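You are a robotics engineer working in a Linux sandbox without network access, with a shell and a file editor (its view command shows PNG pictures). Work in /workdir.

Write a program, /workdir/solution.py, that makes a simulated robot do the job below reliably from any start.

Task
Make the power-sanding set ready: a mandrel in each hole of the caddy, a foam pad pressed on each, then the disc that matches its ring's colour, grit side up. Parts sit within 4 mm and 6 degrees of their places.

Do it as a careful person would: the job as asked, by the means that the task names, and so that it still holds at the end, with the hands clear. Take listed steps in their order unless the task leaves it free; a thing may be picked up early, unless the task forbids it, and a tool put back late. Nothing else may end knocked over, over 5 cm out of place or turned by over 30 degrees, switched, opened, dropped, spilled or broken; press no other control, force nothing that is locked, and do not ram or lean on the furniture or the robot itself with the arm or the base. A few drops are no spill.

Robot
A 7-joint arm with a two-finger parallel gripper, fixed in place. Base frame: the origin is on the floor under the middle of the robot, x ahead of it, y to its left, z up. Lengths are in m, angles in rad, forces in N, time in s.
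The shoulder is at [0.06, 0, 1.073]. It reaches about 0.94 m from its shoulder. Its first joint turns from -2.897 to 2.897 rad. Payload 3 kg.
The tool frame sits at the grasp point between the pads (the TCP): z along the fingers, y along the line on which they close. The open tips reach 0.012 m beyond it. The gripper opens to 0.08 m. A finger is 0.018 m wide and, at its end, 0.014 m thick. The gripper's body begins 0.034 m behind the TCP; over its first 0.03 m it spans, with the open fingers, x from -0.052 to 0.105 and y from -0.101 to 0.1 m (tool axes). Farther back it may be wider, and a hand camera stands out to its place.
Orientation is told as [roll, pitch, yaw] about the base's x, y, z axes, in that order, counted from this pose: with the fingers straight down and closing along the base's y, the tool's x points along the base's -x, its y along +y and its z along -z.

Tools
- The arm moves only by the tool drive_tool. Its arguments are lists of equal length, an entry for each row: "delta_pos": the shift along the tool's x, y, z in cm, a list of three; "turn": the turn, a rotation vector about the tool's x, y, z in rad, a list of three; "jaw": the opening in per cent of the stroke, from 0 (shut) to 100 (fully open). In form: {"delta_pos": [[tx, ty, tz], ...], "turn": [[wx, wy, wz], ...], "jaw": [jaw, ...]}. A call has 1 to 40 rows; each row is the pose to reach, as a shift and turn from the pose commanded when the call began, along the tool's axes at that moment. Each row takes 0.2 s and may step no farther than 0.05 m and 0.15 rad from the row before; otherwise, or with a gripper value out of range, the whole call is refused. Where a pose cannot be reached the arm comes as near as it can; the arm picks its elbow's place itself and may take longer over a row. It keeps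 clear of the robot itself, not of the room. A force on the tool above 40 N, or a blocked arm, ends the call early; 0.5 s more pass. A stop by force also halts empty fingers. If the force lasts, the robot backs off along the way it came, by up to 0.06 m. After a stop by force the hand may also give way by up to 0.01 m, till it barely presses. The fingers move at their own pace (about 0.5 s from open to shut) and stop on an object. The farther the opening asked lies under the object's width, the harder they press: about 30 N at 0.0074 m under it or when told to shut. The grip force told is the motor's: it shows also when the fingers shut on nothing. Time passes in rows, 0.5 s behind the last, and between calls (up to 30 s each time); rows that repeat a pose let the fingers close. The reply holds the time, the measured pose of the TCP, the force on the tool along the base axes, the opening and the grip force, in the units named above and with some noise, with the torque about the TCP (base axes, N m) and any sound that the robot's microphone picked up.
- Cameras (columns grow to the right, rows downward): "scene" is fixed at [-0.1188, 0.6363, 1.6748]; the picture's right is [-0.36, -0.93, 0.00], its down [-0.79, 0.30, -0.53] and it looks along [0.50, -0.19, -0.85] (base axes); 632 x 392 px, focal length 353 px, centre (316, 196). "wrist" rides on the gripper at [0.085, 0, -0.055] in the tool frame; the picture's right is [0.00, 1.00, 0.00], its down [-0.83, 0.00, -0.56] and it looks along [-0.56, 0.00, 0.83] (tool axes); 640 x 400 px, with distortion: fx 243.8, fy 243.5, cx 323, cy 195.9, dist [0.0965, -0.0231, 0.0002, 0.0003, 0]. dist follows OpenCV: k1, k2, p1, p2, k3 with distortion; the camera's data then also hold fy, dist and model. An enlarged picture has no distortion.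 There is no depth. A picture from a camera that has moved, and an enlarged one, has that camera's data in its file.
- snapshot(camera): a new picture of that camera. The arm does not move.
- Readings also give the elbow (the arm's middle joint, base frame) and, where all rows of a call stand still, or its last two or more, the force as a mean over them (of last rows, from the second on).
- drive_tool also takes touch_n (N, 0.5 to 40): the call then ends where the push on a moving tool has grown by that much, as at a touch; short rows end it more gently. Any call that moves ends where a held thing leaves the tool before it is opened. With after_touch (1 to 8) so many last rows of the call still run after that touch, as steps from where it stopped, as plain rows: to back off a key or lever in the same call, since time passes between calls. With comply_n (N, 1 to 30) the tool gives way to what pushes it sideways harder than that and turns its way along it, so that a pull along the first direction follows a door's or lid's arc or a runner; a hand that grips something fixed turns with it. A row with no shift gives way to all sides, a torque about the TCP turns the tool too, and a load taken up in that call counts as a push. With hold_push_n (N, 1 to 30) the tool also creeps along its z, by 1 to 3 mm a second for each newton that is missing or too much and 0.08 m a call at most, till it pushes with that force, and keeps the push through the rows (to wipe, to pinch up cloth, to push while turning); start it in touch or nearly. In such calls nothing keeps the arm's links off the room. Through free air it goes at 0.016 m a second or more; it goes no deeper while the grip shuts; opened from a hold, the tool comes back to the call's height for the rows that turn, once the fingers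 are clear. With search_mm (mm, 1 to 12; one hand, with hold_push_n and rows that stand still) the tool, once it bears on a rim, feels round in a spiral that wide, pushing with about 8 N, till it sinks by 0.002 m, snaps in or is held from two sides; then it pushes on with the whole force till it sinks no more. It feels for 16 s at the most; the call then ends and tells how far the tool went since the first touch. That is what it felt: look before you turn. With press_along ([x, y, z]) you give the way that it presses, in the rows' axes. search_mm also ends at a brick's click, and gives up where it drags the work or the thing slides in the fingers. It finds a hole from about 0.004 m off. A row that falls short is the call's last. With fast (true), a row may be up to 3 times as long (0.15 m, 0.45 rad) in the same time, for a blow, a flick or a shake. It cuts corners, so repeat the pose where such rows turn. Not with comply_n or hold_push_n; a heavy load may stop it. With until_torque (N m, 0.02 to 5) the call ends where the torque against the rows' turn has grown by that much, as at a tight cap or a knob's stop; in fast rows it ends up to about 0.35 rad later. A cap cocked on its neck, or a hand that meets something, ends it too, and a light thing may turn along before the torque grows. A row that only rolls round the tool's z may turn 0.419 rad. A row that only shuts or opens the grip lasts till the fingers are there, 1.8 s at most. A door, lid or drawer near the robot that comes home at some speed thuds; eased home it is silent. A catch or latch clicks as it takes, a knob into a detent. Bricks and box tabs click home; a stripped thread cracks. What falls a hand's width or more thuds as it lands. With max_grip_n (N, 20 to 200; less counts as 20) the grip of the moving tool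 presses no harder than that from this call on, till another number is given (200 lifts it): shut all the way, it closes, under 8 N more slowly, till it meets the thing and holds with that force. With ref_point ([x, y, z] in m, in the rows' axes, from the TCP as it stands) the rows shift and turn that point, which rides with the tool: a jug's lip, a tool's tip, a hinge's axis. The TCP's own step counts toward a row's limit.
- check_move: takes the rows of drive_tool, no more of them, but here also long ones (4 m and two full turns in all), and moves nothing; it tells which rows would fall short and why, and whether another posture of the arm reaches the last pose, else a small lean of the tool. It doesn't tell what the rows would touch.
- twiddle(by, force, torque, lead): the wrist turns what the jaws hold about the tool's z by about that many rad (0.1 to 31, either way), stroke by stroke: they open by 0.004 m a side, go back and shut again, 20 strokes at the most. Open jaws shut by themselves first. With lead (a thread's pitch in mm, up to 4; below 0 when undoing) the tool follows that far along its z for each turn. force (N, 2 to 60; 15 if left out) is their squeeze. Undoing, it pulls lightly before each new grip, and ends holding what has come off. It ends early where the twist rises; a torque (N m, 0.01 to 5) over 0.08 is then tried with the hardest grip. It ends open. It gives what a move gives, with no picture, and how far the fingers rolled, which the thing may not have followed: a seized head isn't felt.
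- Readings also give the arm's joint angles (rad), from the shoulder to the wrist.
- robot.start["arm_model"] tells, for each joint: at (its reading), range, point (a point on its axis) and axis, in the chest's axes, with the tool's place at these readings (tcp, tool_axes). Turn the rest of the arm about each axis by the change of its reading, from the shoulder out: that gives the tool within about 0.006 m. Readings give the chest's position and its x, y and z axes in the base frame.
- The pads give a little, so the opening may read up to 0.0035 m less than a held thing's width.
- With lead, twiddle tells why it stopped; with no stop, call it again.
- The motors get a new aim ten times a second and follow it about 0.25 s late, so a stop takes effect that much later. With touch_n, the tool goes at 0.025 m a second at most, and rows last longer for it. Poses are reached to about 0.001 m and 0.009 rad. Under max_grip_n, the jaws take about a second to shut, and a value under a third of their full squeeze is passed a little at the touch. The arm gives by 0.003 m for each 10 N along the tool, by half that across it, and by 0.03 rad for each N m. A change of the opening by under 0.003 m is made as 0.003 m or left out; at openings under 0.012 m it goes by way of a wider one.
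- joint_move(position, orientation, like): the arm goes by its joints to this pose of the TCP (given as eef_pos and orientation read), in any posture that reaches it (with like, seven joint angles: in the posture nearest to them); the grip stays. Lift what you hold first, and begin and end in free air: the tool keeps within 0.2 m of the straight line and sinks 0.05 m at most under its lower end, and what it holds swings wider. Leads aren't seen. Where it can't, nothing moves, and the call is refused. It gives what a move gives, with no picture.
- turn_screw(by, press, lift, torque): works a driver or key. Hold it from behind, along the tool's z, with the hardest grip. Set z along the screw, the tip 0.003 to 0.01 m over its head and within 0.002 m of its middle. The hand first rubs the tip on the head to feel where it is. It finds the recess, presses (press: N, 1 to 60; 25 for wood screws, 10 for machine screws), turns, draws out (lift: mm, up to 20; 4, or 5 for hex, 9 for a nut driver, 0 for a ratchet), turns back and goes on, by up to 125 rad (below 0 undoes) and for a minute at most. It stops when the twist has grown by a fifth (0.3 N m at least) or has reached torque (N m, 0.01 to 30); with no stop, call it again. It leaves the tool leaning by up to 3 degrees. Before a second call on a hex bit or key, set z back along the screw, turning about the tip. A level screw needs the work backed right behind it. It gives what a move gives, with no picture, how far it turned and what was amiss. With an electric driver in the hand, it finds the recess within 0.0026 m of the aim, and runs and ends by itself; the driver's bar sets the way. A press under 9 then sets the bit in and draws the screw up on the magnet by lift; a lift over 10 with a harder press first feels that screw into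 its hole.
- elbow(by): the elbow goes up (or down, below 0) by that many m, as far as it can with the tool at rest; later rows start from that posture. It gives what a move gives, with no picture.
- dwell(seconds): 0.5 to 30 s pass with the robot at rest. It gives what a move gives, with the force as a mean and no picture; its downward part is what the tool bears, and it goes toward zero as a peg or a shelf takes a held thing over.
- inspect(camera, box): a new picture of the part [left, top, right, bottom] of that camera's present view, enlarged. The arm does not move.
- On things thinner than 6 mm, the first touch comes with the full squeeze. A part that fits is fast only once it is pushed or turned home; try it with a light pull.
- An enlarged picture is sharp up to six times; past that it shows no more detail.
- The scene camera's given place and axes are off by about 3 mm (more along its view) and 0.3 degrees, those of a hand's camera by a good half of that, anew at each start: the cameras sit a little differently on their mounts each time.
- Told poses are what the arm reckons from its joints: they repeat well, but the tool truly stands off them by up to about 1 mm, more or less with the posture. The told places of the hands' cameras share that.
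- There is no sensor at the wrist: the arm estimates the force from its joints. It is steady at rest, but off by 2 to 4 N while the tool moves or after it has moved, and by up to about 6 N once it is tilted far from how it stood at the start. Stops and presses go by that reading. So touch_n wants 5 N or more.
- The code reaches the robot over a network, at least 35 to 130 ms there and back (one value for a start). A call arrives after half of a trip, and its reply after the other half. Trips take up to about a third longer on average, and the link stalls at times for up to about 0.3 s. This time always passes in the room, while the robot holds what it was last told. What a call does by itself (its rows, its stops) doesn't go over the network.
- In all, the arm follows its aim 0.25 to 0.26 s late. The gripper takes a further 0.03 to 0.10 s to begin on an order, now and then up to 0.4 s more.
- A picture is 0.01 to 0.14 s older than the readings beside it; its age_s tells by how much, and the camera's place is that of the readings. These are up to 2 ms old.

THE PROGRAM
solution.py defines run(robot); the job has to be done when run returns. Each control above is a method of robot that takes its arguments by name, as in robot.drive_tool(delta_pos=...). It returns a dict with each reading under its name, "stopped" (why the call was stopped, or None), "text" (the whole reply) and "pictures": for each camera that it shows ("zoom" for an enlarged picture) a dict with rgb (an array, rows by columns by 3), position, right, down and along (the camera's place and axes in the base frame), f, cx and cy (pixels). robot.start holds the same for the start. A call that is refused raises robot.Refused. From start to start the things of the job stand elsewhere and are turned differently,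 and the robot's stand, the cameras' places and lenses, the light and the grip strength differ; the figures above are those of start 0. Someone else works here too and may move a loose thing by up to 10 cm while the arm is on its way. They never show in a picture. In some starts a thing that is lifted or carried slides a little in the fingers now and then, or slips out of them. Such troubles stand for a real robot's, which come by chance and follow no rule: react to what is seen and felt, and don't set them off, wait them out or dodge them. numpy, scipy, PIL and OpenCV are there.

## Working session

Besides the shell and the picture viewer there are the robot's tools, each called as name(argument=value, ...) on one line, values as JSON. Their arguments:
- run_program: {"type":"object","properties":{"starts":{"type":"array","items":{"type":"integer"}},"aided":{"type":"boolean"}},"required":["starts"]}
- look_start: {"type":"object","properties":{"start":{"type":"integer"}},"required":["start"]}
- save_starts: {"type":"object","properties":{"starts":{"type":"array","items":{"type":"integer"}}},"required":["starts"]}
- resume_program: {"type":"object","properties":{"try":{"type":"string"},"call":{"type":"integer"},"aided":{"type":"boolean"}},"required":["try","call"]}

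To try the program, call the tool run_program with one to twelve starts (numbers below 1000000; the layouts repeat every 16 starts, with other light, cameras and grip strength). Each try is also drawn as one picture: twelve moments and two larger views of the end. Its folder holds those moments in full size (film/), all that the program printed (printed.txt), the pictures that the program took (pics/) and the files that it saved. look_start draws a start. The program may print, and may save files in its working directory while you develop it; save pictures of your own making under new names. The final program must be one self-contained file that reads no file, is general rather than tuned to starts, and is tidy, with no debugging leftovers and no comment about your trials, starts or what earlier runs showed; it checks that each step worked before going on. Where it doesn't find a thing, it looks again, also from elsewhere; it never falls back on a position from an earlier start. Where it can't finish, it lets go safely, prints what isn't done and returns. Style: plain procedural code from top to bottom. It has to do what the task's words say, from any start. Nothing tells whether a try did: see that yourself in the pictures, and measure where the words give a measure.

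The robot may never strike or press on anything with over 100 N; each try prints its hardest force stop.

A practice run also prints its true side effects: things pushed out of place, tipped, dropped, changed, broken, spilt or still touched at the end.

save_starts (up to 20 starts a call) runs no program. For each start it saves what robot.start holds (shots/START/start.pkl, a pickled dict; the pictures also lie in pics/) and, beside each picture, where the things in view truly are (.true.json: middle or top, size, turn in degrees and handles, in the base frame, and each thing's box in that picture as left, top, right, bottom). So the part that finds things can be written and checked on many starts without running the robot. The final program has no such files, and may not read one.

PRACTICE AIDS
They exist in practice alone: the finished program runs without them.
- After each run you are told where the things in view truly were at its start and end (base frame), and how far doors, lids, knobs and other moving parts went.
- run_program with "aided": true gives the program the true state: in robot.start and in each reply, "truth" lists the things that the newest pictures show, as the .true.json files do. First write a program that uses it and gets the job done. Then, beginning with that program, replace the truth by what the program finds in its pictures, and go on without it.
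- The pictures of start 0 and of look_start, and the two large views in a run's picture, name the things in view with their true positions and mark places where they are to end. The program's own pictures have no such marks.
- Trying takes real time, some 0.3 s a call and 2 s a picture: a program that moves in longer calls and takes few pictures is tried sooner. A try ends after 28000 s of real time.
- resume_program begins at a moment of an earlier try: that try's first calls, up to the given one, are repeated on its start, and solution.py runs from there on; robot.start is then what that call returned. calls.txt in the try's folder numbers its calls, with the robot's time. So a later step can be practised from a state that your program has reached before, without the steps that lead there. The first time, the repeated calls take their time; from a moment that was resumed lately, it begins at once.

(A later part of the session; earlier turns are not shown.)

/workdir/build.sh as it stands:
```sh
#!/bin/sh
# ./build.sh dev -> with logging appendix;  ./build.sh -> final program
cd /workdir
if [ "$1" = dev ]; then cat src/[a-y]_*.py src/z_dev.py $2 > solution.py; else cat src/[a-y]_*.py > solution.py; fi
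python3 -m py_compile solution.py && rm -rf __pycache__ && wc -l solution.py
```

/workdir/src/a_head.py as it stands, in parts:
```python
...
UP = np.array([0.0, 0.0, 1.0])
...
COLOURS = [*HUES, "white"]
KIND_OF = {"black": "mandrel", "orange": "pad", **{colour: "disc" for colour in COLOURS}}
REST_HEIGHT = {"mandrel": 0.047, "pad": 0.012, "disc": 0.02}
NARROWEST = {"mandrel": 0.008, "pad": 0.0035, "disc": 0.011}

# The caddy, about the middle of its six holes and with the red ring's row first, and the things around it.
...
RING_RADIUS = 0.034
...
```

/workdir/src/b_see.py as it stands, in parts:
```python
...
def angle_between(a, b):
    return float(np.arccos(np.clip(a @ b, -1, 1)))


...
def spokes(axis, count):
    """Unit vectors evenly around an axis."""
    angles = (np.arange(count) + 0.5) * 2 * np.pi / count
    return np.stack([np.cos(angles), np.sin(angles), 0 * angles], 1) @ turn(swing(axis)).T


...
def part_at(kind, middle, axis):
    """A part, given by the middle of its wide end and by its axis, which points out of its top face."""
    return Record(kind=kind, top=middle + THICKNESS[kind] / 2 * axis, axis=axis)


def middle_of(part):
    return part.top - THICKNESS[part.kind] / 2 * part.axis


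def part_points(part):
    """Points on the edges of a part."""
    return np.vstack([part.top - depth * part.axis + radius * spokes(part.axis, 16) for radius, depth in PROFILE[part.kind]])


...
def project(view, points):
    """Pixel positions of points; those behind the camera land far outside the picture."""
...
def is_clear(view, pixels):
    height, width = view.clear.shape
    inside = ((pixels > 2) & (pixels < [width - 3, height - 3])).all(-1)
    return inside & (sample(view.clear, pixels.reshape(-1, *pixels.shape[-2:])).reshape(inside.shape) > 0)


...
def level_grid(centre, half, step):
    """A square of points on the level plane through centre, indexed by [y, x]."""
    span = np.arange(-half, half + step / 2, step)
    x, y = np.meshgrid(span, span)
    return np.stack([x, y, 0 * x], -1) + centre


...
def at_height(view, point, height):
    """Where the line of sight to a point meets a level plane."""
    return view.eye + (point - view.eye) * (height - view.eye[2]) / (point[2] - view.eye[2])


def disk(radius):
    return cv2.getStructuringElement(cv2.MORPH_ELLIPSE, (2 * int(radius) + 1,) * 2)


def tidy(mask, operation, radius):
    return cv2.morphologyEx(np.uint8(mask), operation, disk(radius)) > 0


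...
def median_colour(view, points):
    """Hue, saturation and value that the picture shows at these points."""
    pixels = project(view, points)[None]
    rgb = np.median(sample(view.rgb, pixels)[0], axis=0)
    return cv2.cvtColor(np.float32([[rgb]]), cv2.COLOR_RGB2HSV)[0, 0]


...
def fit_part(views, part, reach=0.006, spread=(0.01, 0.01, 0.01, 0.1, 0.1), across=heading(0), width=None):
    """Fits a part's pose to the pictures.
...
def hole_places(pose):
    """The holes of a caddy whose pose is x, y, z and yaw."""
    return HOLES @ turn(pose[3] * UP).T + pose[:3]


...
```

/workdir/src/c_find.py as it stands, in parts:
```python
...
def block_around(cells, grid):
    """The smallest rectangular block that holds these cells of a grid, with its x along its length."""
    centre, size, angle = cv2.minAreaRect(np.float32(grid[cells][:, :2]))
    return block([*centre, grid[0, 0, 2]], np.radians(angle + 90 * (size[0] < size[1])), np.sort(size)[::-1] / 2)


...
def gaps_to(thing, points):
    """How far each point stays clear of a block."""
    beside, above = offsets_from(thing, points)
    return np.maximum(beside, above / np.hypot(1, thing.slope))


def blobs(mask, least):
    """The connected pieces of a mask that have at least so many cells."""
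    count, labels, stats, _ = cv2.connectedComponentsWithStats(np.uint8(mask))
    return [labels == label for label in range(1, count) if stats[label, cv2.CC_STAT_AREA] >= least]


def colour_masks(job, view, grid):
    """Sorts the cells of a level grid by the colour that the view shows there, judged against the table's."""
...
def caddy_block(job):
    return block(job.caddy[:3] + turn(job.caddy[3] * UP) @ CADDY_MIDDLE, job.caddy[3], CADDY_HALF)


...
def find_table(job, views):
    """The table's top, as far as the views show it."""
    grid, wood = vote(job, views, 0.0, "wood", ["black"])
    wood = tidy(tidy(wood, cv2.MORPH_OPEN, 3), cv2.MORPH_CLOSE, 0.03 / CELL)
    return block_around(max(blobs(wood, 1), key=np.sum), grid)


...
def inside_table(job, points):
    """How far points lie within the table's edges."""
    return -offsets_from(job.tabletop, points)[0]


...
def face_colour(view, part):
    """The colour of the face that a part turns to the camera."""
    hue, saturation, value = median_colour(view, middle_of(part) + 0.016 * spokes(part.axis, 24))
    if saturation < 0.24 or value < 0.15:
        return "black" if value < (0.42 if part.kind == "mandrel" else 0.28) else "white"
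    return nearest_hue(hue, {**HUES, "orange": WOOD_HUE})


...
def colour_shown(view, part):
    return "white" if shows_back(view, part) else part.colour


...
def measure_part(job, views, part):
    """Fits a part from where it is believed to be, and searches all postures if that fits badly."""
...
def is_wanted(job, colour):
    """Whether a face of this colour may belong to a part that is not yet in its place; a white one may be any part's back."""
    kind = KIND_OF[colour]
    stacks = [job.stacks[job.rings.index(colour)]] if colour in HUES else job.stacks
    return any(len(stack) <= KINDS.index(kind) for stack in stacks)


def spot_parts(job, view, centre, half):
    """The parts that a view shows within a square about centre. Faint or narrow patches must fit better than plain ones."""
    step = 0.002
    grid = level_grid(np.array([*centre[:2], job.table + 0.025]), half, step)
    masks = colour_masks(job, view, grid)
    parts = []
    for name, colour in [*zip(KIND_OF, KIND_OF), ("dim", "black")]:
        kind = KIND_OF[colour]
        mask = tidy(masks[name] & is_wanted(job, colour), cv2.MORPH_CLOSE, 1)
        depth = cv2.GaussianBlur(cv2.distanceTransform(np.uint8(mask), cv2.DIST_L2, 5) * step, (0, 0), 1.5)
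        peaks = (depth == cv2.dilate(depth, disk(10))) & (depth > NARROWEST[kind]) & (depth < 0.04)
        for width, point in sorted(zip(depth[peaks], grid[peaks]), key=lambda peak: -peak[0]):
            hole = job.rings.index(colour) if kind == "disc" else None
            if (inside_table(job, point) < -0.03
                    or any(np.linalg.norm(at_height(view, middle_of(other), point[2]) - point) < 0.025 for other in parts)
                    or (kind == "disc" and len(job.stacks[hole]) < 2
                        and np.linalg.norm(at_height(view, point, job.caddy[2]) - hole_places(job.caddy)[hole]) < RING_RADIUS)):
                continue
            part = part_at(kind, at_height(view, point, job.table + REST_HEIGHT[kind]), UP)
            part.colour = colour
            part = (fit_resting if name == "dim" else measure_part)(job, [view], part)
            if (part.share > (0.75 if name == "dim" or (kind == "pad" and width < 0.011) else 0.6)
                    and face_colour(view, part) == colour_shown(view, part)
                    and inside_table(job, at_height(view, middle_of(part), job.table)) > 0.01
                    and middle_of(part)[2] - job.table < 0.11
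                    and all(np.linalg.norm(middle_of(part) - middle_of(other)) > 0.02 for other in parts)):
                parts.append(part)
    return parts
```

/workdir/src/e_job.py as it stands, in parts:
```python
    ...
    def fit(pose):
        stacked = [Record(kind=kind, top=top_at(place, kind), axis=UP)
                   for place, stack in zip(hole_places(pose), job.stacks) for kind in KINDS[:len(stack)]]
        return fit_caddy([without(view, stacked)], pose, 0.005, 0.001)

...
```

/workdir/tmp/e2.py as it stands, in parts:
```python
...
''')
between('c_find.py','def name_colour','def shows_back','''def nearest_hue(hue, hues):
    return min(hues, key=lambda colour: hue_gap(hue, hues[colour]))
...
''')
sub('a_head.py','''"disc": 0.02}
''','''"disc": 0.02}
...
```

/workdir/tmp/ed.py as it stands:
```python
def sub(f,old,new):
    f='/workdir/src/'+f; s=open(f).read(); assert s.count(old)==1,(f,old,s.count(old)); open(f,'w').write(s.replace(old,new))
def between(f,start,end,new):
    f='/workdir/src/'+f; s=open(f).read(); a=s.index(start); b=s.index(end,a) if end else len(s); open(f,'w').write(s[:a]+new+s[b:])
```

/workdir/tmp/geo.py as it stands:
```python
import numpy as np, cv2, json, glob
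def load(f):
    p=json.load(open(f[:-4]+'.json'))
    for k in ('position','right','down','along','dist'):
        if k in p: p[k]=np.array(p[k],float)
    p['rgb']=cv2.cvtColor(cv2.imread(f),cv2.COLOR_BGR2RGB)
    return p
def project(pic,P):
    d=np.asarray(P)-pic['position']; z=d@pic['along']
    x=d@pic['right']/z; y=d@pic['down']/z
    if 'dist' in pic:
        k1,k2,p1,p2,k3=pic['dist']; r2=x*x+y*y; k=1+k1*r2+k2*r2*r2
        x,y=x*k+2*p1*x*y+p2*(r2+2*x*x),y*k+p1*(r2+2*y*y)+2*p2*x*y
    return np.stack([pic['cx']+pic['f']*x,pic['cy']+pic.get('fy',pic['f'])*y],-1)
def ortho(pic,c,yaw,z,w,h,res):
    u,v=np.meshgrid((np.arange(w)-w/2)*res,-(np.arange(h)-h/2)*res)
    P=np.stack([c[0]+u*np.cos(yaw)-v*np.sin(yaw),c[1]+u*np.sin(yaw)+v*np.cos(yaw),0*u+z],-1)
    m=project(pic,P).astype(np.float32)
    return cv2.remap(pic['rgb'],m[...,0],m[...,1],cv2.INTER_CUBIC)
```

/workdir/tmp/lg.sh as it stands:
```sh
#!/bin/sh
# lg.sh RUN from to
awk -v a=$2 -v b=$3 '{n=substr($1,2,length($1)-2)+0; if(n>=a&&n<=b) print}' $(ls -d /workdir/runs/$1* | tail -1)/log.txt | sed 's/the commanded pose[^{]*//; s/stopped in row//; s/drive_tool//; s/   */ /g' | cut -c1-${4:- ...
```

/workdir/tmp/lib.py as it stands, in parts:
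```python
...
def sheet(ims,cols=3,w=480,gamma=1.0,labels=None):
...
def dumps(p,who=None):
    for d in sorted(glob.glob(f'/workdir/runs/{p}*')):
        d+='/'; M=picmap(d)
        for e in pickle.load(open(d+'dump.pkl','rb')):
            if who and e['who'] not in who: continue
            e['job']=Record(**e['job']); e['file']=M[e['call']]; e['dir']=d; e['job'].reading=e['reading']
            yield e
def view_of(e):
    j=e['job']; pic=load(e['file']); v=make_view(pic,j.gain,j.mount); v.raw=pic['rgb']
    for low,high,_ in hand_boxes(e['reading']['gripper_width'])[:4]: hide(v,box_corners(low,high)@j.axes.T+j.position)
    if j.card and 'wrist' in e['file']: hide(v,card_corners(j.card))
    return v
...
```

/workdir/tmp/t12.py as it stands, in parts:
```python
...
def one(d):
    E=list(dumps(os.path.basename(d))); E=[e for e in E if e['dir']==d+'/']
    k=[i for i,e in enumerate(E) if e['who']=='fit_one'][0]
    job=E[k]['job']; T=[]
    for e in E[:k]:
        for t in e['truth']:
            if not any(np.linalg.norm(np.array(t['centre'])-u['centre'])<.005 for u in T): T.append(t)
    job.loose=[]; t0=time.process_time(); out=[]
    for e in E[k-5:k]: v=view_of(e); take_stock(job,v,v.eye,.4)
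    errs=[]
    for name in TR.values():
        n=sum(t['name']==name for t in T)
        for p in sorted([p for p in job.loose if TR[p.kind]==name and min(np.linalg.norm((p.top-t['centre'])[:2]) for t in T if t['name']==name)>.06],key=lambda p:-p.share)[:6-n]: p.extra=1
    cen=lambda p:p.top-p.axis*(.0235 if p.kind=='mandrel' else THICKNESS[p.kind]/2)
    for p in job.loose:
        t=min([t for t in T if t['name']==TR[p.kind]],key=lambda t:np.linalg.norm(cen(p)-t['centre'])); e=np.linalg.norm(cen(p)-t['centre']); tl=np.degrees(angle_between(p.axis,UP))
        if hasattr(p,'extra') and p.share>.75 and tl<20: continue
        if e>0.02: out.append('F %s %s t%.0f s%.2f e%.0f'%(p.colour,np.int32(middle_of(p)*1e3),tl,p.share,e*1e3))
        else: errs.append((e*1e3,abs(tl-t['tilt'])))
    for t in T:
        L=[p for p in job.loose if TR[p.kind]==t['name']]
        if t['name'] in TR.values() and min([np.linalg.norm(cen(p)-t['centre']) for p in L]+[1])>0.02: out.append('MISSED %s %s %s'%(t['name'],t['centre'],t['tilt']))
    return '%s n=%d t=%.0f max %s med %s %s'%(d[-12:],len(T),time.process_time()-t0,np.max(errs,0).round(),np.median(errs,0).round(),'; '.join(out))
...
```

```bash
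cd /workdir/tmp && python3 - <<'EOF'
s=open('t12.py').read()
s=s.replace("    job.loose=[]; t0=","    if not hasattr(job,'tabletop'): job.tabletop=find_table(job,[view_of(e) for e in E[k-5:k]])\n    job.loose=[]; t0=")
s=s.replace("out.append('F %s %s t%.0f s%.2f e%.0f'%(p.colour,np.int32(middle_of(p)*1e3),tl,p.share,e*1e3))","out.append('F %s %s t%.0f s%.2f e%.0f in%.0f'%(p.colour,np.int32(middle_of(p)*1e3),tl,p.share,e*1e3,1e3*min(gaps_to(b,part_points(p)).min() for b in [caddy_block(job),*job.trays])))")
open('t12.py','w').write(s)
EOF
python3 t12.py 035 034 042 | cut -c1-330
```

```text
035_start208 n=18 t=10 max [ 7. 11.] med [3. 2.] F orange [525 396 781] t112 s0.90 e118 in-5; F orange [580 449 786] t68 s0.89 e182 in-3; MISSED sanding mandrel [0.397, 0.824, 0.763] 0
035_start209 n=16 t=9 max [13. 22.] med [3. 2.] 
035_start210 n=16 t=9 max [10. 17.] med [5. 3.] F black [440 601 776] t46 s0.93 e75 in-14; F orange [804   3 750] t11 s0.92 e93 in9; F orange [483 526 791] t113 s0.87 e346 in0; F orange [415 476 820] t114 s0.89 e335 in23; F orange [642 390 767] t109 s0.92 e194 in-10
035_start211 n=16 t=9 max [11. 12.] med [3. 2.] F orange [391 610 764] t111 s0.89 e375 in-12; F orange [547 483 775] t112 s0.91 e237 in-6; F orange [437 342 817] t66 s0.93 e127 in20
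035_start212 n=16 t=6 max [ 9. 17.] med [6. 3.] 
035_start213 n=16 t=10 max [11. 14.] med [4. 3.] F orange [529 243 772] t114 s0.90 e99 in-10; F orange [471 207 772] t66 s0.89 e115 in-10
035_start214 n=16 t=8 max [11.  5.] med [3. 2.] F orange [437 458 779] t65 s0.89 e161 in-7; F orange [377 352 813] t65 s0.90 e127 in18; F orange [425 411 821] t67 s0.92 e138 in22
035_start215 n=16 t=9 max [17. 32.] med [4. 3.] F black [323 784 771] t43 s0.88 e210 in92
035_start216 n=16 t=11 max [ 9. 16.] med [4. 3.] F orange [776 -24 748] t6 s0.93 e78 in-8; F black [513 685 769] t58 s0.89 e178 in100; F orange [419 311 801] t113 s0.88 e276 in5; F orange [520 426 773] t64 s0.93 e321 in-10; F orange [418 280 766] t109 s0.94 e246 in-10
035_start217 n=16 t=6 max [16. 34.] med [5. 3.] MISSED sanding mandrel [0.229, 0.681, 0.757] 67
035_start218 n=16 t=7 max [ 8. 11.] med [2. 3.] F black [232 720 775] t35 s0.83 e22 in5; MISSED sanding mandrel [0.229, 0.713, 0.772] 0
035_start219 n=16 t=9 max [ 9. 15.] med [2. 1.] F black [281 868 766] t56 s0.80 e211 in118
s/034_start1 n=16 t=10 max [15. 30.] med [4. 3.] F orange [304 373 766] t107 s0.86 e270 in-11
s/034_start2 n=17 t=9 max [10. 16.] med [4. 3.] F black [438 603 774] t46 s0.94 e26 in-4; F orange [485 529 789] t113 s0.89 e347 in-0; MISSED sanding mandrel [0.44, 0.593, 0.772] 0
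s/034_start3 n=18 t=11 max [10. 12.] med [4. 3.] F orange [342 560 765] t110 s0.89 e347 in-11; F orange [386 605 764] t110 s0.90 e372 in-12; F orange [278 492 764] t109 s0.86 e328 in-11; F orange [547 469 800] t114 s0.94 e227 in5; F orange [430 348 796] t66 s0.94 e127 in2
s/034_start5 n=16 t=10 max [8. 6.] med [5. 2.] F black [238 576 811] t3 s0.75 e21 in21; F orange [421 413 767] t68 s0.89 e298 in6; F orange [530 244 770] t66 s0.91 e98 in-25; MISSED sanding mandrel [0.239, 0.577, 0.772] 0
s/034_start6 n=16 t=6 max [9. 5.] med [3. 2.] F orange [438 467 773] t66 s0.91 e169 in-22; F orange [357 354 775] t65 s0.91 e124 in-20
s/034_start9 n=17 t=6 max [17. 34.] med [5. 3.] F orange [439 527 764] t109 s0.86 e347 in-11; MISSED sanding mandrel [0.228, 0.682, 0.757] 67
042_start209 n=16 t=9 max [12. 22.] med [4. 2.] F orange [312 382 765] t108 s0.89 e275 in-11; F orange [385 458 767] t69 s0.83 e331 in-11
042_start212 n=16 t=6 max [13. 27.] med [6. 4.] 
042_start215 n=16 t=9 max [ 7. 18.] med [4. 2.] F black [155 432 768] t99 s0.63 e34 in-6
```

```bash
cd /workdir/tmp && cat > e3.py <<'EOF'
from ed import *
sub('a_head.py','''NARROWEST = {"mandrel": 0.008, "pad": 0.0035, "disc": 0.011}
''','''
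# What betrays a part: a patch in a mask, the part's colour, the patch's least half-width, and how well the part must fit.
SIGNS = [("black", "black", 0.008, 0.6), *[(colour, colour, 0.011, 0.6) for colour in ["orange", *COLOURS]],
         ("dim", "black", 0.008, 0.75), ("slim", "orange", 0.0035, 0.75)]
''')
between('c_find.py','def spot_parts',None,'''def spot_parts(job, view, centre, half):
    """The parts that a view shows within a square about centre."""
    step = 0.002
    grid = level_grid(np.array([*centre[:2], job.table + 0.025]), half, step)
    masks = colour_masks(job, view, grid)
    masks["slim"] = np.zeros_like(masks["orange"])
    for cells in blobs(tidy(masks["orange"], cv2.MORPH_CLOSE, 1), 80):
        masks["slim"] |= cells & (0.02 < block_around(cells, grid).half[0] < 0.031)
    parts = []
    for sign, colour, narrowest, least in SIGNS:
        kind = KIND_OF[colour]
        hole = job.rings.index(colour) if kind == "disc" else None
        mask = tidy(masks[sign] & is_wanted(job, colour), cv2.MORPH_CLOSE, 1)
        depth = cv2.GaussianBlur(cv2.distanceTransform(np.uint8(mask), cv2.DIST_L2, 5) * step, (0, 0), 1.5)
        for point in grid[(depth == cv2.dilate(depth, disk(10))) & (depth > narrowest) & (depth < 0.04)]:
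            if (inside_table(job, point) < -0.03
                    or any(np.linalg.norm(at_height(view, middle_of(other), point[2]) - point) < 0.025 for other in parts)
                    or (kind == "disc" and len(job.stacks[hole]) < 2
                        and np.linalg.norm(at_height(view, point, job.caddy[2]) - hole_places(job.caddy)[hole]) < RING_RADIUS)):
                continue
            part = part_at(kind, at_height(view, point, job.table + REST_HEIGHT[kind]), UP)
            part.colour = colour
            part = (fit_resting if sign == "dim" else measure_part)(job, [view], part)
            if (part.share > least and face_colour(view, part) == colour_shown(view, part)
                    and inside_table(job, at_height(view, middle_of(part), job.table)) > 0.01
                    and middle_of(part)[2] - job.table < 0.11
                    and all(np.linalg.norm(middle_of(part) - middle_of(other)) > 0.02 for other in parts)):
                parts.append(part)
    return parts
''')
EOF
python3 e3.py && python3 t21.py | cut -c1-80 && python3 t12.py 035 034 042 | cut -c1-250
```

```text
212 289 dist 0.25 depth 8.8 [('orange', np.float64(0.93), 57)] direct 0.93 tilt 
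212 292 dist 0.25 depth 4.5 [('orange', np.float64(0.86), 91)] direct 0.87 tilt 
212 295 dist 0.25 depth 4.1 [('orange', np.float64(0.76), 84)] direct 0.79 tilt 
212 300 dist 0.25 depth 9.1 [('orange', np.float64(0.93), 92)] direct 0.93 tilt 
212 304 dist 0.25 depth 4.1 [] direct 0.64 tilt 82 err 3 orange
212 307 dist 0.25 depth 4.3 [] direct 0.74 tilt 94 err 2 orange
212 473 dist 0.50 depth 5.4 [] direct 0.69 tilt 95 err 2 orange
212 476 dist 0.50 depth 15.8 [('orange', np.float64(0.89), 90)] direct 0.89 tilt
212 479 dist 0.47 depth 5.0 [('orange', np.float64(0.86), 86)] direct 0.85 tilt 
212 482 dist 0.48 depth 2.8 [] direct 0.54 tilt 69 err 8 orange
209 297 dist 0.25 depth 10.4 [('orange', np.float64(0.96), 88)] direct 0.96 tilt
209 300 dist 0.25 depth 10.7 [('orange', np.float64(0.96), 88)] direct 0.96 tilt
209 303 dist 0.25 depth 4.7 [('orange', np.float64(0.95), 90)] direct 0.96 tilt 
209 307 dist 0.25 depth 4.8 [('orange', np.float64(0.88), 90)] direct 0.84 tilt 
209 311 dist 0.25 depth 4.5 [('orange', np.float64(0.89), 91)] direct 0.89 tilt 
209 314 dist 0.25 depth 4.0 [('orange', np.float64(0.91), 89)] direct 0.92 tilt 
209 457 dist 0.49 depth 13.1 [('orange', np.float64(0.91), 92)] direct 0.91 tilt
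209 463 dist 0.49 depth 23.9 [] direct 0.87 tilt 93 err 8 orange
035_start208 n=18 t=8 max [ 7. 11.] med [3. 2.] MISSED sanding mandrel [0.397, 0.824, 0.763] 0
035_start209 n=16 t=8 max [13. 22.] med [3. 2.] 
035_start210 n=16 t=7 max [10. 17.] med [5. 3.] F black [440 601 776] t46 s0.93 e75 in-14
035_start211 n=16 t=8 max [11. 12.] med [3. 2.] 
035_start212 n=16 t=6 max [ 9. 17.] med [6. 3.] 
035_start213 n=16 t=8 max [11. 14.] med [4. 3.] 
035_start214 n=16 t=6 max [11.  5.] med [3. 2.] 
035_start215 n=16 t=9 max [17. 32.] med [4. 3.] F black [323 784 771] t43 s0.88 e210 in92
035_start216 n=16 t=8 max [ 9. 16.] med [4. 3.] F black [513 685 769] t58 s0.89 e178 in100
035_start217 n=16 t=5 max [16. 34.] med [5. 3.] MISSED sanding mandrel [0.229, 0.681, 0.757] 67
035_start218 n=16 t=7 max [ 8. 11.] med [2. 3.] F black [232 720 775] t35 s0.83 e22 in5; MISSED sanding mandrel [0.229, 0.713, 0.772] 0
035_start219 n=16 t=9 max [ 9. 15.] med [2. 1.] F black [281 868 766] t56 s0.80 e211 in118
s/034_start1 n=16 t=9 max [15. 30.] med [4. 3.] 
s/034_start2 n=17 t=7 max [10. 16.] med [4. 3.] F black [438 603 774] t46 s0.94 e26 in-4; MISSED sanding mandrel [0.44, 0.593, 0.772] 0
s/034_start3 n=18 t=8 max [10. 12.] med [4. 3.] 
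s/034_start5 n=16 t=8 max [8. 6.] med [5. 2.] F black [238 576 811] t3 s0.75 e21 in21; MISSED sanding mandrel [0.239, 0.577, 0.772] 0
s/034_start6 n=16 t=5 max [9. 5.] med [3. 2.] 
s/034_start9 n=17 t=6 max [17. 34.] med [5. 3.] MISSED sanding mandrel [0.228, 0.682, 0.757] 67
042_start209 n=16 t=9 max [12. 22.] med [4. 2.] 
042_start212 n=16 t=6 max [13. 27.] med [6. 4.] 
042_start215 n=16 t=9 max [ 7. 18.] med [4. 2.] F black [155 432 768] t99 s0.63 e34 in-6
```

```bash
cd /workdir && ./build.sh dev tmp/flip2.py
```

```text
1752 solution.py
```

run_program(starts=[212,215,209,213], aided=true)

```text
start 212: the program ran to its end; ended at 1528 s after 1225 calls; force stops 1, the hardest at 40 N; side effects: none; picture: runs/043_start212/film.png
truly, at the start (base frame, m): mandrel caddy middle [0.479, 0.303, 0.758], turned 140.0 degrees; sanding mandrel middle [0.314, 0.728, 0.763], turned -10.0 degrees; foam pad middle [0.569, 0.103, 0.754], turned 38.0 degrees; abrasive disc middle [0.826, 0.249, 0.76], turned -45.0 degrees; sanding mandrel middle [0.387, 0.509, 0.772], turned 156.0 degrees; foam pad middle [0.665, 0.088, 0.755], turned -45.0 degrees; abrasive disc middle [0.714, 0.253, 0.76], turned -45.0 degrees; sanding mandrel middle [0.257, 0.649, 0.763], turned -58.0 degrees; foam pad middle [0.724, -0.066, 0.746], turned 150.0 degrees; abrasive disc middle [0.884, 0.191, 0.76], turned -45.0 degrees; sanding mandrel middle [0.175, 0.488, 0.763], turned -70.0 degrees; foam pad middle [0.684, 0.0, 0.755], turned -51.0 degrees; abrasive disc middle [0.83, 0.138, 0.76], turned -45.0 degrees; sanding mandrel middle [0.398, 0.669, 0.772], turned -44.0 degrees; foam pad middle [0.718, 0.142, 0.755], turned -45.0 degrees; abrasive disc middle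 [0.772, 0.195, 0.76], turned -45.0 degrees
truly, at the end (base frame, m): mandrel caddy middle [0.479, 0.303, 0.758], turned 140.0 degrees; sanding mandrel middle [0.383, 0.313, 0.776], turned -40.0 degrees; foam pad middle [0.382, 0.313, 0.805], turned -106.0 degrees; abrasive disc middle [0.506, 0.21, 0.814], turned -67.0 degrees; sanding mandrel middle [0.565, 0.281, 0.776], turned 134.0 degrees; foam pad middle [0.443, 0.261, 0.805], turned -172.0 degrees; abrasive disc middle [0.444, 0.261, 0.814], turned -59.0 degrees; sanding mandrel middle [0.445, 0.262, 0.776], turned -73.0 degrees; foam pad middle [0.564, 0.281, 0.805], turned 176.0 degrees; abrasive disc middle [0.382, 0.313, 0.814], turned -75.0 degrees; sanding mandrel middle [0.442, 0.384, 0.776], turned -113.0 degrees; foam pad middle [0.506, 0.212, 0.805], turned -8.0 degrees; abrasive disc middle [0.565, 0.281, 0.814], turned 69.0 degrees; sanding mandrel middle [0.506, 0.21, 0.776], turned -82.0 degrees; foam pad middle [0.503, 0.333, 0.805], turned -19.0 degrees; abrasive disc middle [0.504, 0.333, 0.814], turned -37.0 degrees
Not done: the white ring lacks its disc.

start 215: the program ran to its end; ended at 1470 s after 1181 calls; force stops 0; side effects: none; picture: runs/043_start215/film.png
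truly, at the start (base frame, m): mandrel caddy middle [0.389, 0.352, 0.758], turned -46.0 degrees; sanding mandrel middle [0.112, 0.521, 0.772], turned -52.0 degrees; foam pad middle [0.433, 0.12, 0.755], turned 49.0 degrees; abrasive disc middle [0.684, 0.249, 0.76], turned -45.0 degrees; sanding mandrel middle [0.16, 0.394, 0.772], turned 11.0 degrees; foam pad middle [0.536, 0.077, 0.755], turned 76.0 degrees; abrasive disc middle [0.573, 0.253, 0.76], turned -45.0 degrees; sanding mandrel middle [0.021, 0.567, 0.763], turned -30.0 degrees; foam pad middle [0.633, -0.021, 0.746], turned 52.0 degrees; abrasive disc middle [0.742, 0.191, 0.76], turned -45.0 degrees; sanding mandrel middle [0.293, 0.513, 0.772], turned -33.0 degrees; foam pad middle [0.519, 0.2, 0.755], turned -45.0 degrees; abrasive disc middle [0.689, 0.137, 0.76], turned -45.0 degrees; sanding mandrel middle [0.149, 0.691, 0.763], turned -27.0 degrees; foam pad middle [0.69, 0.037, 0.746], turned 130.0 degrees; abrasive disc middle [0.631, 0.195, 0.76], turned -45.0 degrees
truly, at the end (base frame, m): mandrel caddy middle [0.389, 0.352, 0.758], turned -46.0 degrees; sanding mandrel middle [0.306, 0.383, 0.776], turned -81.0 degrees; foam pad middle [0.417, 0.268, 0.805], turned 92.0 degrees; abrasive disc middle [0.37, 0.447, 0.814], turned -15.0 degrees; sanding mandrel middle [0.427, 0.39, 0.776], turned -5.0 degrees; foam pad middle [0.362, 0.326, 0.805], turned 5.0 degrees; abrasive disc middle [0.427, 0.39, 0.814], turned -99.0 degrees; sanding mandrel middle [0.362, 0.326, 0.776], turned -75.0 degrees; foam pad middle [0.371, 0.447, 0.805], turned 105.0 degrees; abrasive disc middle [0.482, 0.333, 0.814], turned -23.0 degrees; sanding mandrel middle [0.483, 0.333, 0.776], turned -63.0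 degrees; foam pad middle [0.483, 0.334, 0.805], turned -22.0 degrees; abrasive disc middle [0.305, 0.382, 0.814], turned 24.0 degrees; sanding mandrel middle [0.417, 0.268, 0.776], turned -74.0 degrees; foam pad middle [0.306, 0.382, 0.805], turned -176.0 degrees; abrasive disc middle [0.363, 0.326, 0.814], turned 23.0 degrees
Not done: the white ring lacks its disc.

start 209: the program ran to its end; ended at 1480 s after 1190 calls; force stops 0; side effects: none; picture: runs/043_start209/film.png
truly, at the start (base frame, m): mandrel caddy middle [0.43, 0.32, 0.758], turned -45.0 degrees; sanding mandrel middle [0.285, 0.557, 0.772], turned -155.0 degrees; foam pad middle [0.549, 0.171, 0.755], turned 5.0 degrees; abrasive disc middle [0.72, 0.214, 0.76], turned -45.0 degrees; sanding mandrel middle [0.182, 0.418, 0.772], turned -165.0 degrees; foam pad middle [0.52, 0.019, 0.755], turned -169.0 degrees; abrasive disc middle [0.608, 0.218, 0.76], turned -45.0 degrees; sanding mandrel middle [0.103, 0.603, 0.763], turned -69.0 degrees; foam pad middle [0.624, -0.1, 0.746], turned -41.0 degrees; abrasive disc middle [0.778, 0.156, 0.76], turned -45.0 degrees; sanding mandrel middle [0.326, 0.484, 0.772], turned -59.0 degrees; foam pad middle [0.419, 0.13, 0.746], turned -59.0 degrees; abrasive disc middle [0.724, 0.102, 0.76], turned -45.0 degrees; sanding mandrel middle [0.184, 0.647, 0.763], turned -152.0 degrees; foam pad middle [0.612, 0.106, 0.755], turned -45.0 degrees; abrasive disc middle [0.666, 0.16, 0.76], turned -45.0 degrees
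truly, at the end (base frame, m): mandrel caddy middle [0.43, 0.32, 0.758], turned -45.0 degrees; sanding mandrel middle [0.469, 0.358, 0.776], turned 160.0 degrees; foam pad middle [0.468, 0.358, 0.805], turned 95.0 degrees; abrasive disc middle [0.412, 0.416, 0.814], turned -61.0 degrees; sanding mandrel middle [0.412, 0.414, 0.776], turned 170.0 degrees; foam pad middle [0.347, 0.351, 0.805], turned -98.0 degrees; abrasive disc middle [0.467, 0.358, 0.814], turned 46.0 degrees; sanding mandrel middle [0.403, 0.293, 0.776], turned -130.0 degrees; foam pad middle [0.524, 0.302, 0.805], turned -3.0 degrees; abrasive disc middle [0.524, 0.303, 0.814], turned -23.0 degrees; sanding mandrel middle [0.525, 0.301, 0.776], turned -87.0 degrees; foam pad middle [0.707, -0.116, 0.746], turned -144.0 degrees; abrasive disc middle [0.347, 0.35, 0.814], turned -49.0 degrees; sanding mandrel middle [0.347, 0.35, 0.776], turned -175.0 degrees; foam pad middle [0.461, 0.237, 0.805], turned -20.0 degrees; abrasive disc middle [0.666, 0.16, 0.76], turned -45.0 degrees
Not done: the purple ring lacks its pad, disc.

start 213: the program ran to its end; ended at 1221 s after 1010 calls; force stops 0; side effects: none; picture: runs/043_start213/film.png
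truly, at the start (base frame, m): mandrel caddy middle [0.394, 0.279, 0.758], turned -149.0 degrees; sanding mandrel middle [0.091, 0.592, 0.763], turned 165.0 degrees; foam pad middle [0.498, 0.053, 0.755], turned 70.0 degrees; abrasive disc middle [0.739, 0.199, 0.76], turned -47.0 degrees; sanding mandrel middle [0.092, 0.474, 0.772], turned 119.0 degrees; foam pad middle [0.594, -0.019, 0.755], turned 36.0 degrees; abrasive disc middle [0.627, 0.208, 0.76], turned -47.0 degrees; sanding mandrel middle [0.169, 0.667, 0.763], turned -49.0 degrees; foam pad middle [0.651, -0.075, 0.751], turned -109.0 degrees; abrasive disc middle [0.794, 0.139, 0.76], turned -47.0 degrees; sanding mandrel middle [0.275, 0.478, 0.772], turned -49.0 degrees; foam pad middle [0.572, 0.156, 0.755], turned -47.0 degrees; abrasive disc middle [0.739, 0.087, 0.76], turned -47.0 degrees; sanding mandrel middle [0.239, 0.577, 0.772], turned -105.0 degrees; foam pad middle [0.627, 0.096, 0.755], turned -47.0 degrees; abrasive disc middle [0.683, 0.148, 0.76], turned -47.0 degrees
truly, at the end (base frame, m): mandrel caddy middle [0.394, 0.28, 0.758], turned -149.0 degrees; sanding mandrel middle [0.423, 0.234, 0.776], turned 98.0 degrees; foam pad middle [0.423, 0.234, 0.805], turned 109.0 degrees; abrasive disc middle [0.491, 0.275, 0.814], turned -55.0 degrees; sanding mandrel middle [0.375, 0.312, 0.776], turned 83.0 degrees; foam pad middle [0.165, 0.716, 0.746], turned -10.0 degrees; abrasive disc middle [0.422, 0.234, 0.814], turned 150.0 degrees; sanding mandrel middle [0.307, 0.27, 0.776], turned -79.0 degrees; foam pad middle [0.491, 0.276, 0.805], turned -78.0 degrees; abrasive disc middle [0.795, 0.139, 0.76], turned -47.0 degrees; sanding mandrel middle [0.442, 0.354, 0.776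], turned -71.0 degrees; foam pad middle [0.374, 0.313, 0.805], turned -60.0 degrees; abrasive disc middle [0.444, 0.354, 0.814], turned -33.0 degrees; sanding mandrel middle [0.279, 0.535, 0.783], turned 165.0 degrees; foam pad middle [0.308, 0.271, 0.805], turned -24.0 degrees; abrasive disc middle [0.376, 0.313, 0.814], turned -17.0 degrees
Not done: the green ring lacks its mandrel, pad, disc.
```

```bash
cd /workdir && for s in 212 215 209 213; do echo == $s; grep -h "FLIPPED\|identify\|set_aside\|no take\|survey\|None$\|Error\|FAILED\|STOP.*force above\|JOINT\|False" runs/043_start$s/log.txt | grep -v "seat FAILED holding True\|changed by as much" | cut -c1-150 | head -34; done
```

```text
== 212
[40] survey loose [6, 6, 6] stacks [0, 0, 0, 0, 0, 0] trays 5
[254] set_aside at [170.8, 638.2, 822.0]
[258] FLIPPED orange [('f', [0.181, 0.646, 0.765], 90)]
[281] set_aside at [559.0, 495.6, 818.7]
[285] FLIPPED orange [('f', [0.562, 0.492, 0.746], 180)]
[310] remeasure   False orange 1 views share 0.38 at [185.0, 649.3, 766.6] tilt 59.6 ERR [0.0, -0.0, -1.5] truetilt 90
[472] identify pad orange at [561.8, 491.4, 739.8] tilt 179.4 ERR [-0.2, -0.7, -0.2] truetilt 180
[490] set_aside at [158.7, 651.8, 819.5]
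[493]   JOINT_MOVE [1.515, 0.147, -0.103, 1.695, 0.017, 1.522, -0.012]
[507] remeasure   False white 1 views share 0.58 at [145.4, 632.4, 751.0] tilt 15.3 
[520] identify pad orange at [169.1, 661.2, 748.1] tilt 161.9 ERR [0.5, 0.5, -0.2] truetilt 161
[540] set_aside at [131.0, 625.1, 812.9]
[610] survey loose [0, 0, 7] stacks [2, 2, 1, 2, 2, 2] trays 5
[618] identify pad orange at [122.6, 610.0, 739.8] tilt 179.6 ERR [0.6, -1.0, -0.2] truetilt 180
[637] set_aside at [125.4, 616.0, 815.3]
[640]   JOINT_MOVE [1.4, 0.148, 0.07, 1.693, -0.005, 1.522, 0.007]
[712] set_aside at [133.1, 604.2, 769.3]
[718]   JOINT_MOVE [2.066, 0.927, -0.393, 1.864, 1.588, -0.237, -2.979]
[722] FLIPPED white []
[746] set_aside at [201.3, 723.0, 813.8]
[750] FLIPPED yellow [('a', [0.196, 0.724, 0.742], 180)]
[775] set_aside at [643.0, 396.5, 814.7]
[779] FLIPPED blue [('a', [0.658, 0.414, 0.742], 0)]
[978] identify disc yellow at [195.9, 723.1, 739.5] tilt 180.0 ERR [-0.1, -0.9, -0.0] truetilt 180
[997] set_aside at [199.6, 723.2, 813.2]
[1053] identify disc white at [126.4, 617.9, 739.3] tilt 179.9 
[1071] set_aside at [132.6, 626.8, 812.8]
[1098] survey loose [0, 0, 1] stacks [3, 3, 3, 3, 3, 2] trays 5
[1124] survey loose [0, 0, 1] stacks [3, 3, 3, 3, 3, 2] trays 5
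[1168] survey loose [0, 0, 1] stacks [3, 3, 3, 3, 3, 2] trays 5
[1194] survey loose [0, 0, 1] stacks [3, 3, 3, 3, 3, 2] trays 5
== 215
[40] survey loose [7, 6, 6] stacks [0, 0, 0, 0, 0, 0] trays 5
[252] travel FAILED to [29.2, 638.3, 795.6] at [436.5, 117.2, 786.5] q [0.6, 0.4, -0.4, 2.4, 0.8, 1.1, 0.3]
[259] set_aside at [112.5, 704.8, 819.6]
[263] FLIPPED orange [('f', [0.107, 0.703, 0.746], 180)]
[286] set_aside at [701.0, -65.7, 820.7]
[290] FLIPPED orange [('f', [0.697, -0.07, 0.746], 180)]
[474] identify pad orange at [106.7, 702.2, 739.5] tilt 179.6 ERR [-0.3, -0.8, -0.5] truetilt 180
[492] set_aside at [73.2, 713.5, 815.5]
[549] identify pad orange at [697.0, -70.4, 739.6] tilt 179.4 ERR [0.0, -0.3, -0.4] truetilt 180
[568] set_aside at [763.8, -21.8, 816.4]
[640] set_aside at [69.3, 714.4, 812.7]
[644] FLIPPED white []
[666] set_aside at [751.7, -24.2, 814.4]
[671] FLIPPED yellow [('a', [0.749, -0.022, 0.742], 180)]
[694] set_aside at [-33.5, 590.2, 813.9]
[698] FLIPPED blue [('a', [-0.034, 0.588, 0.742], 180)]
[733]   JOINT_MOVE [1.677, 0.141, 0.061, 1.7, -0.003, 1.515, 0.007]
[859] identify disc blue at [-34.7, 587.9, 739.0] tilt 179.9 ERR [-0.7, -0.1, -0.5] truetilt 180
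[877] set_aside at [-30.0, 640.3, 811.6]
[935] identify disc white at [69.9, 713.1, 738.6] tilt 179.9 
[954] set_aside at [0.4, 698.9, 813.7]
[957]   JOINT_MOVE [1.59, 0.147, 0.072, 1.696, -0.01, 1.52, 0.007]
[976] identify disc yellow at [749.1, -22.1, 739.0] tilt 179.9 ERR [0.1, -0.1, -0.5] truetilt 180
[995] set_aside at [764.4, -24.6, 813.3]
[1059] survey loose [0, 0, 0] stacks [3, 3, 3, 3, 3, 2] trays 5
[1084] survey loose [0, 0, 0] stacks [3, 3, 3, 3, 3, 2] trays 5
[1127] survey loose [0, 0, 0] stacks [3, 3, 3, 3, 3, 2] trays 5
[1152] survey loose [0, 0, 0] stacks [3, 3, 3, 3, 3, 2] trays 5
== 209
[40] survey loose [6, 6, 6] stacks [0, 0, 0, 0, 0, 0] trays 5
[250] travel FAILED to [57.1, 597.3, 795.4] at [419.9, 124.6, 778.7] q [0.9, 0.5, -0.8, 2.5, 1.4, 1.1, 0.1]
[253] travel FAILED to [138.1, 677.0, 795.4] at [419.9, 124.6, 778.7] q [0.9, 0.5, -0.8, 2.5, 1.4, 1.1, 0.1]
[260] set_aside at [711.0, -111.2, 819.6]
[264] FLIPPED orange [('f', [0.707, -0.116, 0.746], 180)]
[287] set_aside at [207.6, 736.1, 821.0]
[291] FLIPPED orange [('f', [0.214, 0.736, 0.746], 180)]
[438] remeasure   False orange 3 views share -0.42 at [612.4, 106.9, 760.2] tilt 0.4 
[438] reach_for   False share -0.42 q [1.2, 0.9, -1.0, 2.1, 1.1, 0.8, -1.4]
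[449] identify pad orange at [214.1, 735.9, 740.0] tilt 179.4 ERR [0.2, -0.2, 0.0] truetilt 180
[468] set_aside at [106.5, 699.4, 816.2]
[525] identify disc white at [707.3, -113.7, 746.0] tilt 0.9 
[575] identify disc white at [707.7, -114.0, 746.1] tilt 0.9 
[590] survey loose [0, 0, 7] stacks [2, 2, 2, 2, 1, 2] trays 5
[615] survey loose [0, 0, 7] stacks [2, 2, 2, 2, 1, 2] trays 5
[647] set_aside at [62.8, 657.0, 815.0]
[651] FLIPPED white []
[674] set_aside at [140.5, 713.9, 815.2]
[678] FLIPPED yellow [('a', [0.163, 0.73, 0.742], 0)]
[700] set_aside at [808.1, 25.3, 815.6]
[704] FLIPPED blue [('a', [0.805, 0.025, 0.742], 180)]
[823] identify disc blue at [805.3, 25.1, 739.2] tilt 179.9 ERR [0.3, 0.1, -0.3] truetilt 180
[841] set_aside at [810.4, 23.2, 813.8]
[894]   JOINT_MOVE [0.754, 0.141, -0.035, 1.698, 0.003, 1.52, -0.005]
[901] identify disc white at [64.5, 658.0, 740.0] tilt 179.9 
[920] set_aside at [35.6, 623.2, 813.0]
[938] identify disc white at [34.3, 622.3, 744.7] tilt 0.1 
[980] identify disc blue at [811.5, -3.3, 739.6] tilt 179.9 ERR [-0.5, 0.7, 0.1] truetilt 180
[999] set_aside at [18.8, 675.0, 855.0]
[1002]   JOINT_MOVE [1.532, 0.145, 0.108, 1.696, -0.016, 1.52, 0.01]
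[1026] survey loose [0, 0, 3] stacks [3, 3, 3, 2, 1, 3] trays 5
[1034] identify disc blue at [11.3, 707.7, 739.8] tilt 179.9 ERR [-0.7, -0.3, 0.3] truetilt 180
[1053] set_aside at [95.4, 711.8, 813.7]
[1135] survey loose [0, 0, 2] stacks [3, 3, 3, 3, 1, 3] trays 5
== 213
[40] survey loose [6, 6, 6] stacks [0, 0, 0, 0, 0, 0] trays 5
[114] remeasure   False black 3 views share 0.39 at [239.6, 575.9, 794.5] tilt 0.1 
[114] reach_for   False share 0.39 q [1.5, 0.6, -0.2, 2.0, 0.2, 0.6, 0.3]
[225] survey loose [0, 6, 6] stacks [1, 1, 0, 1, 1, 1] trays 5
[250] survey loose [0, 6, 6] stacks [1, 1, 0, 1, 1, 1] trays 5
[278] travel FAILED to [107.0, 613.9, 796.6] at [501.3, 56.4, 786.2] q [2.5, -0.9, -2.2, 2.1, -1.0, 1.5, -0.0]
[281] travel FAILED to [186.1, 692.5, 796.6] at [501.3, 56.4, 786.2] q [2.5, -0.9, -2.2, 2.1, -1.0, 1.5, -0.0]
[284] travel FAILED to [60.3, 690.3, 796.6] at [501.3, 56.4, 786.2] q [2.5, -0.9, -2.2, 2.1, -1.0, 1.5, -0.0]
[287] travel FAILED to [67.0, 573.9, 796.6] at [501.3, 56.4, 786.2] q [2.5, -0.9, -2.2, 2.1, -1.0, 1.5, -0.0]
[290] set_aside at [501.6, 55.6, 815.5]
[294] FLIPPED orange [('f', [0.497, 0.049, 0.755], 0)]
[296]   JOINT_MOVE [0.194, 0.145, -0.063, 1.698, 0.01, 1.518, -0.01]
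[318] set_aside at [154.3, 722.5, 817.7]
[322] FLIPPED orange [('f', [0.165, 0.716, 0.746], 180)]
[557] set_aside at [744.0, -99.6, 814.0]
[562] FLIPPED white []
[584] set_aside at [59.4, 642.9, 812.3]
[588] FLIPPED yellow [('a', [0.06, 0.645, 0.742], 180)]
[612] set_aside at [318.4, 712.0, 813.9]
[616] FLIPPED blue [('a', [0.327, 0.703, 0.742], 0)]
[774] identify pad orange at [165.2, 715.6, 739.5] tilt 179.8 ERR [0.2, -0.4, -0.5] truetilt 180
[781] identify disc yellow at [59.9, 644.0, 738.9] tilt 179.8 ERR [-0.0, -1.0, -0.6] truetilt 180
[800] set_aside at [48.3, 640.0, 812.4]
[819] identify disc white at [745.7, -100.1, 738.8] tilt 179.9 
[838] set_aside at [772.5, -65.4, 812.6]
[855] identify disc white at [771.9, -65.6, 744.0] tilt 0.1 
[959] survey loose [0, 0, 2] stacks [3, 3, 0, 3, 3, 3] trays 5
[984] survey loose [0, 0, 2] stacks [3, 3, 0, 3, 3, 3] trays 5
```

```bash
cd /workdir && tmp/lg.sh 043_start213 104 122 170; cd tmp; cat > t22.py <<'EOF'
from lib import *
ims=[];labs=[]
p=np.array(eval(sys.argv[2])); lo,hi=int(sys.argv[3]),int(sys.argv[4]); colour=sys.argv[5]
for e in dumps(sys.argv[1]):
    if not lo<=e['call']<=hi or 'wrist' not in e['file'] or e['who'] not in ('fit_one','overview','look_round'): continue
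    j=e['job']; v=view_of(e)
    if np.linalg.norm((v.eye-p)[:2])>.4 or not is_clear(v,project(v,p)[None,None])[0,0]: continue
    found=[q for q in spot_parts(j,v,p,.08) if np.linalg.norm(middle_of(q)-p)<.06]
    step=.002; grid=level_grid(np.array([*at_height(v,p,j.table+.025)]),.03,step); M=colour_masks(j,v,grid)
    depth=[cv2.GaussianBlur(cv2.distanceTransform(np.uint8(tidy(M[c],cv2.MORPH_CLOSE,1)),cv2.DIST_L2,5)*step,(0,0),1.5).max() for c in (colour,'dim')]
    q=part_at(KIND_OF[colour],p,UP); q.colour=colour; f=measure_part(j,[v],q)
    print(e['call'],e['who'],'dist %.2f depth %s'%(np.linalg.norm(v.eye-p),np.round(np.array(depth)*1e3)),[(q.colour,round(float(q.share),2),round(np.degrees(angle_between(q.axis,UP)))) for q in found],'direct %.2f raw %.2f tilt %.0f err %s'%(f.share,fit_part([v],f).share,np.degrees(angle_between(f.axis,UP)),np.round(1e3*(middle_of(f)-p))),face_colour(v,f),median_colour(v,middle_of(f)+.016*spokes(f.axis,24)))
    c=np.int32(project(v,p)); r=int(.08*v.focal[0]/((p-v.eye)@v.axes[2])); im=cv2.copyMakeBorder(v.raw,r,r,r,r,0)
    ims.append(cv2.resize(im[c[1]:c[1]+2*r,c[0]:c[0]+2*r],(260,260),interpolation=cv2.INTER_CUBIC)); labs.append(e['call'])
sheet(ims,6,260,.7,labs)
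EOF
python3 t22.py 043_start213 "[.279,.535,.802]" 114 262 black
```

```text
[105] is_seated BIAS mandrel 0.21 -0.29 -0.35 aim -0.16 0.07 -0.04 lean -0
[105] is_seated True hole 0 share 0.94 off [0.2, -0.1, -0.4] tilt 0.2 
[109] remeasure True black 1 views share 0.90 at [239.4, 576.0, 794.0] tilt 0.5 ERR [0.3, -0.9, -1.5] truetilt 0
[109] plan_grasp mandrel black at [239.4, 576.0, 794.0] tilt 0.5 -> lean 0 yaw -28 gap 15.9 stretch 0.520 cost 0.29
[112] remeasure True black 2 views share 0.90 at [239.6, 575.9, 794.5] tilt 0.1 ERR [0.5, -1.1, -1.0] truetilt 0
[113] STOP {'heard': 'thud'} [0.2403, 0.5764, 0.8225] 0.0679
[114] remeasure False black 3 views share 0.39 at [239.6, 575.9, 794.5] tilt 0.1 
[114] reach_for False share 0.39 q [1.5, 0.6, -0.2, 2.0, 0.2, 0.6, 0.3]
[118] remeasure True black 1 views share 0.89 at [91.9, 473.4, 794.0] tilt 0.8 ERR [0.2, -0.5, -1.4] truetilt 0
[118] plan_grasp mandrel black at [91.9, 473.4, 794.0] tilt 0.8 -> lean 0 yaw -26 gap 16.8 stretch 0.392 cost 0.17
[121] remeasure True black 2 views share 0.91 at [91.9, 473.4, 794.0] tilt 0.8 ERR [0.3, -0.6, -1.5] truetilt 0
149 fit_one dist 0.26 depth [0. 0.] [] direct 0.44 raw 0.39 tilt 41 err [  3. -11. -30.] black [223.97   0.04   0.24]
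181 fit_one dist 0.23 depth [0. 3.] [] direct 0.39 raw 0.41 tilt 27 err [-10.  -5. -24.] black [208.52   0.07   0.25]
213 overview dist 0.50 depth [ 5. 21.] [] direct 0.61 raw 0.60 tilt 30 err [  0. -20. -19.] black [232.3    0.08   0.22]
216 overview dist 0.40 depth [1. 9.] [] direct 0.61 raw 0.62 tilt 1 err [ 1. -5.  3.] black [270.9    0.07   0.17]
219 overview dist 0.43 depth [ 1. 11.] [] direct 0.60 raw 0.61 tilt 34 err [-10. -10. -27.] black [235.29   0.07   0.26]
231 look_round dist 0.40 depth [0. 1.] [] direct 0.79 raw 0.83 tilt 3 err [-22.  14. -15.] black [125.15   0.06   0.27]
238 overview dist 0.49 depth [ 5. 14.] [] direct 0.66 raw 0.68 tilt 46 err [ 12. -25.  -1.] black [241.64   0.07   0.22]
241 overview dist 0.40 depth [ 3. 17.] [] direct 0.61 raw 0.60 tilt 1 err [ -8.  -6. -15.] black [232.88   0.05   0.21]
244 overview dist 0.43 depth [ 8. 29.] [('black', 0.6, 2)] direct 0.60 raw 0.60 tilt 2 err [ -6.  -8. -13.] black [70.41  0.05  0.18]
256 look_round dist 0.40 depth [0. 2.] [] direct 0.28 raw 0.46 tilt 62 err [ 32. -40.   2.] orange [36.92  0.32  0.22]
```

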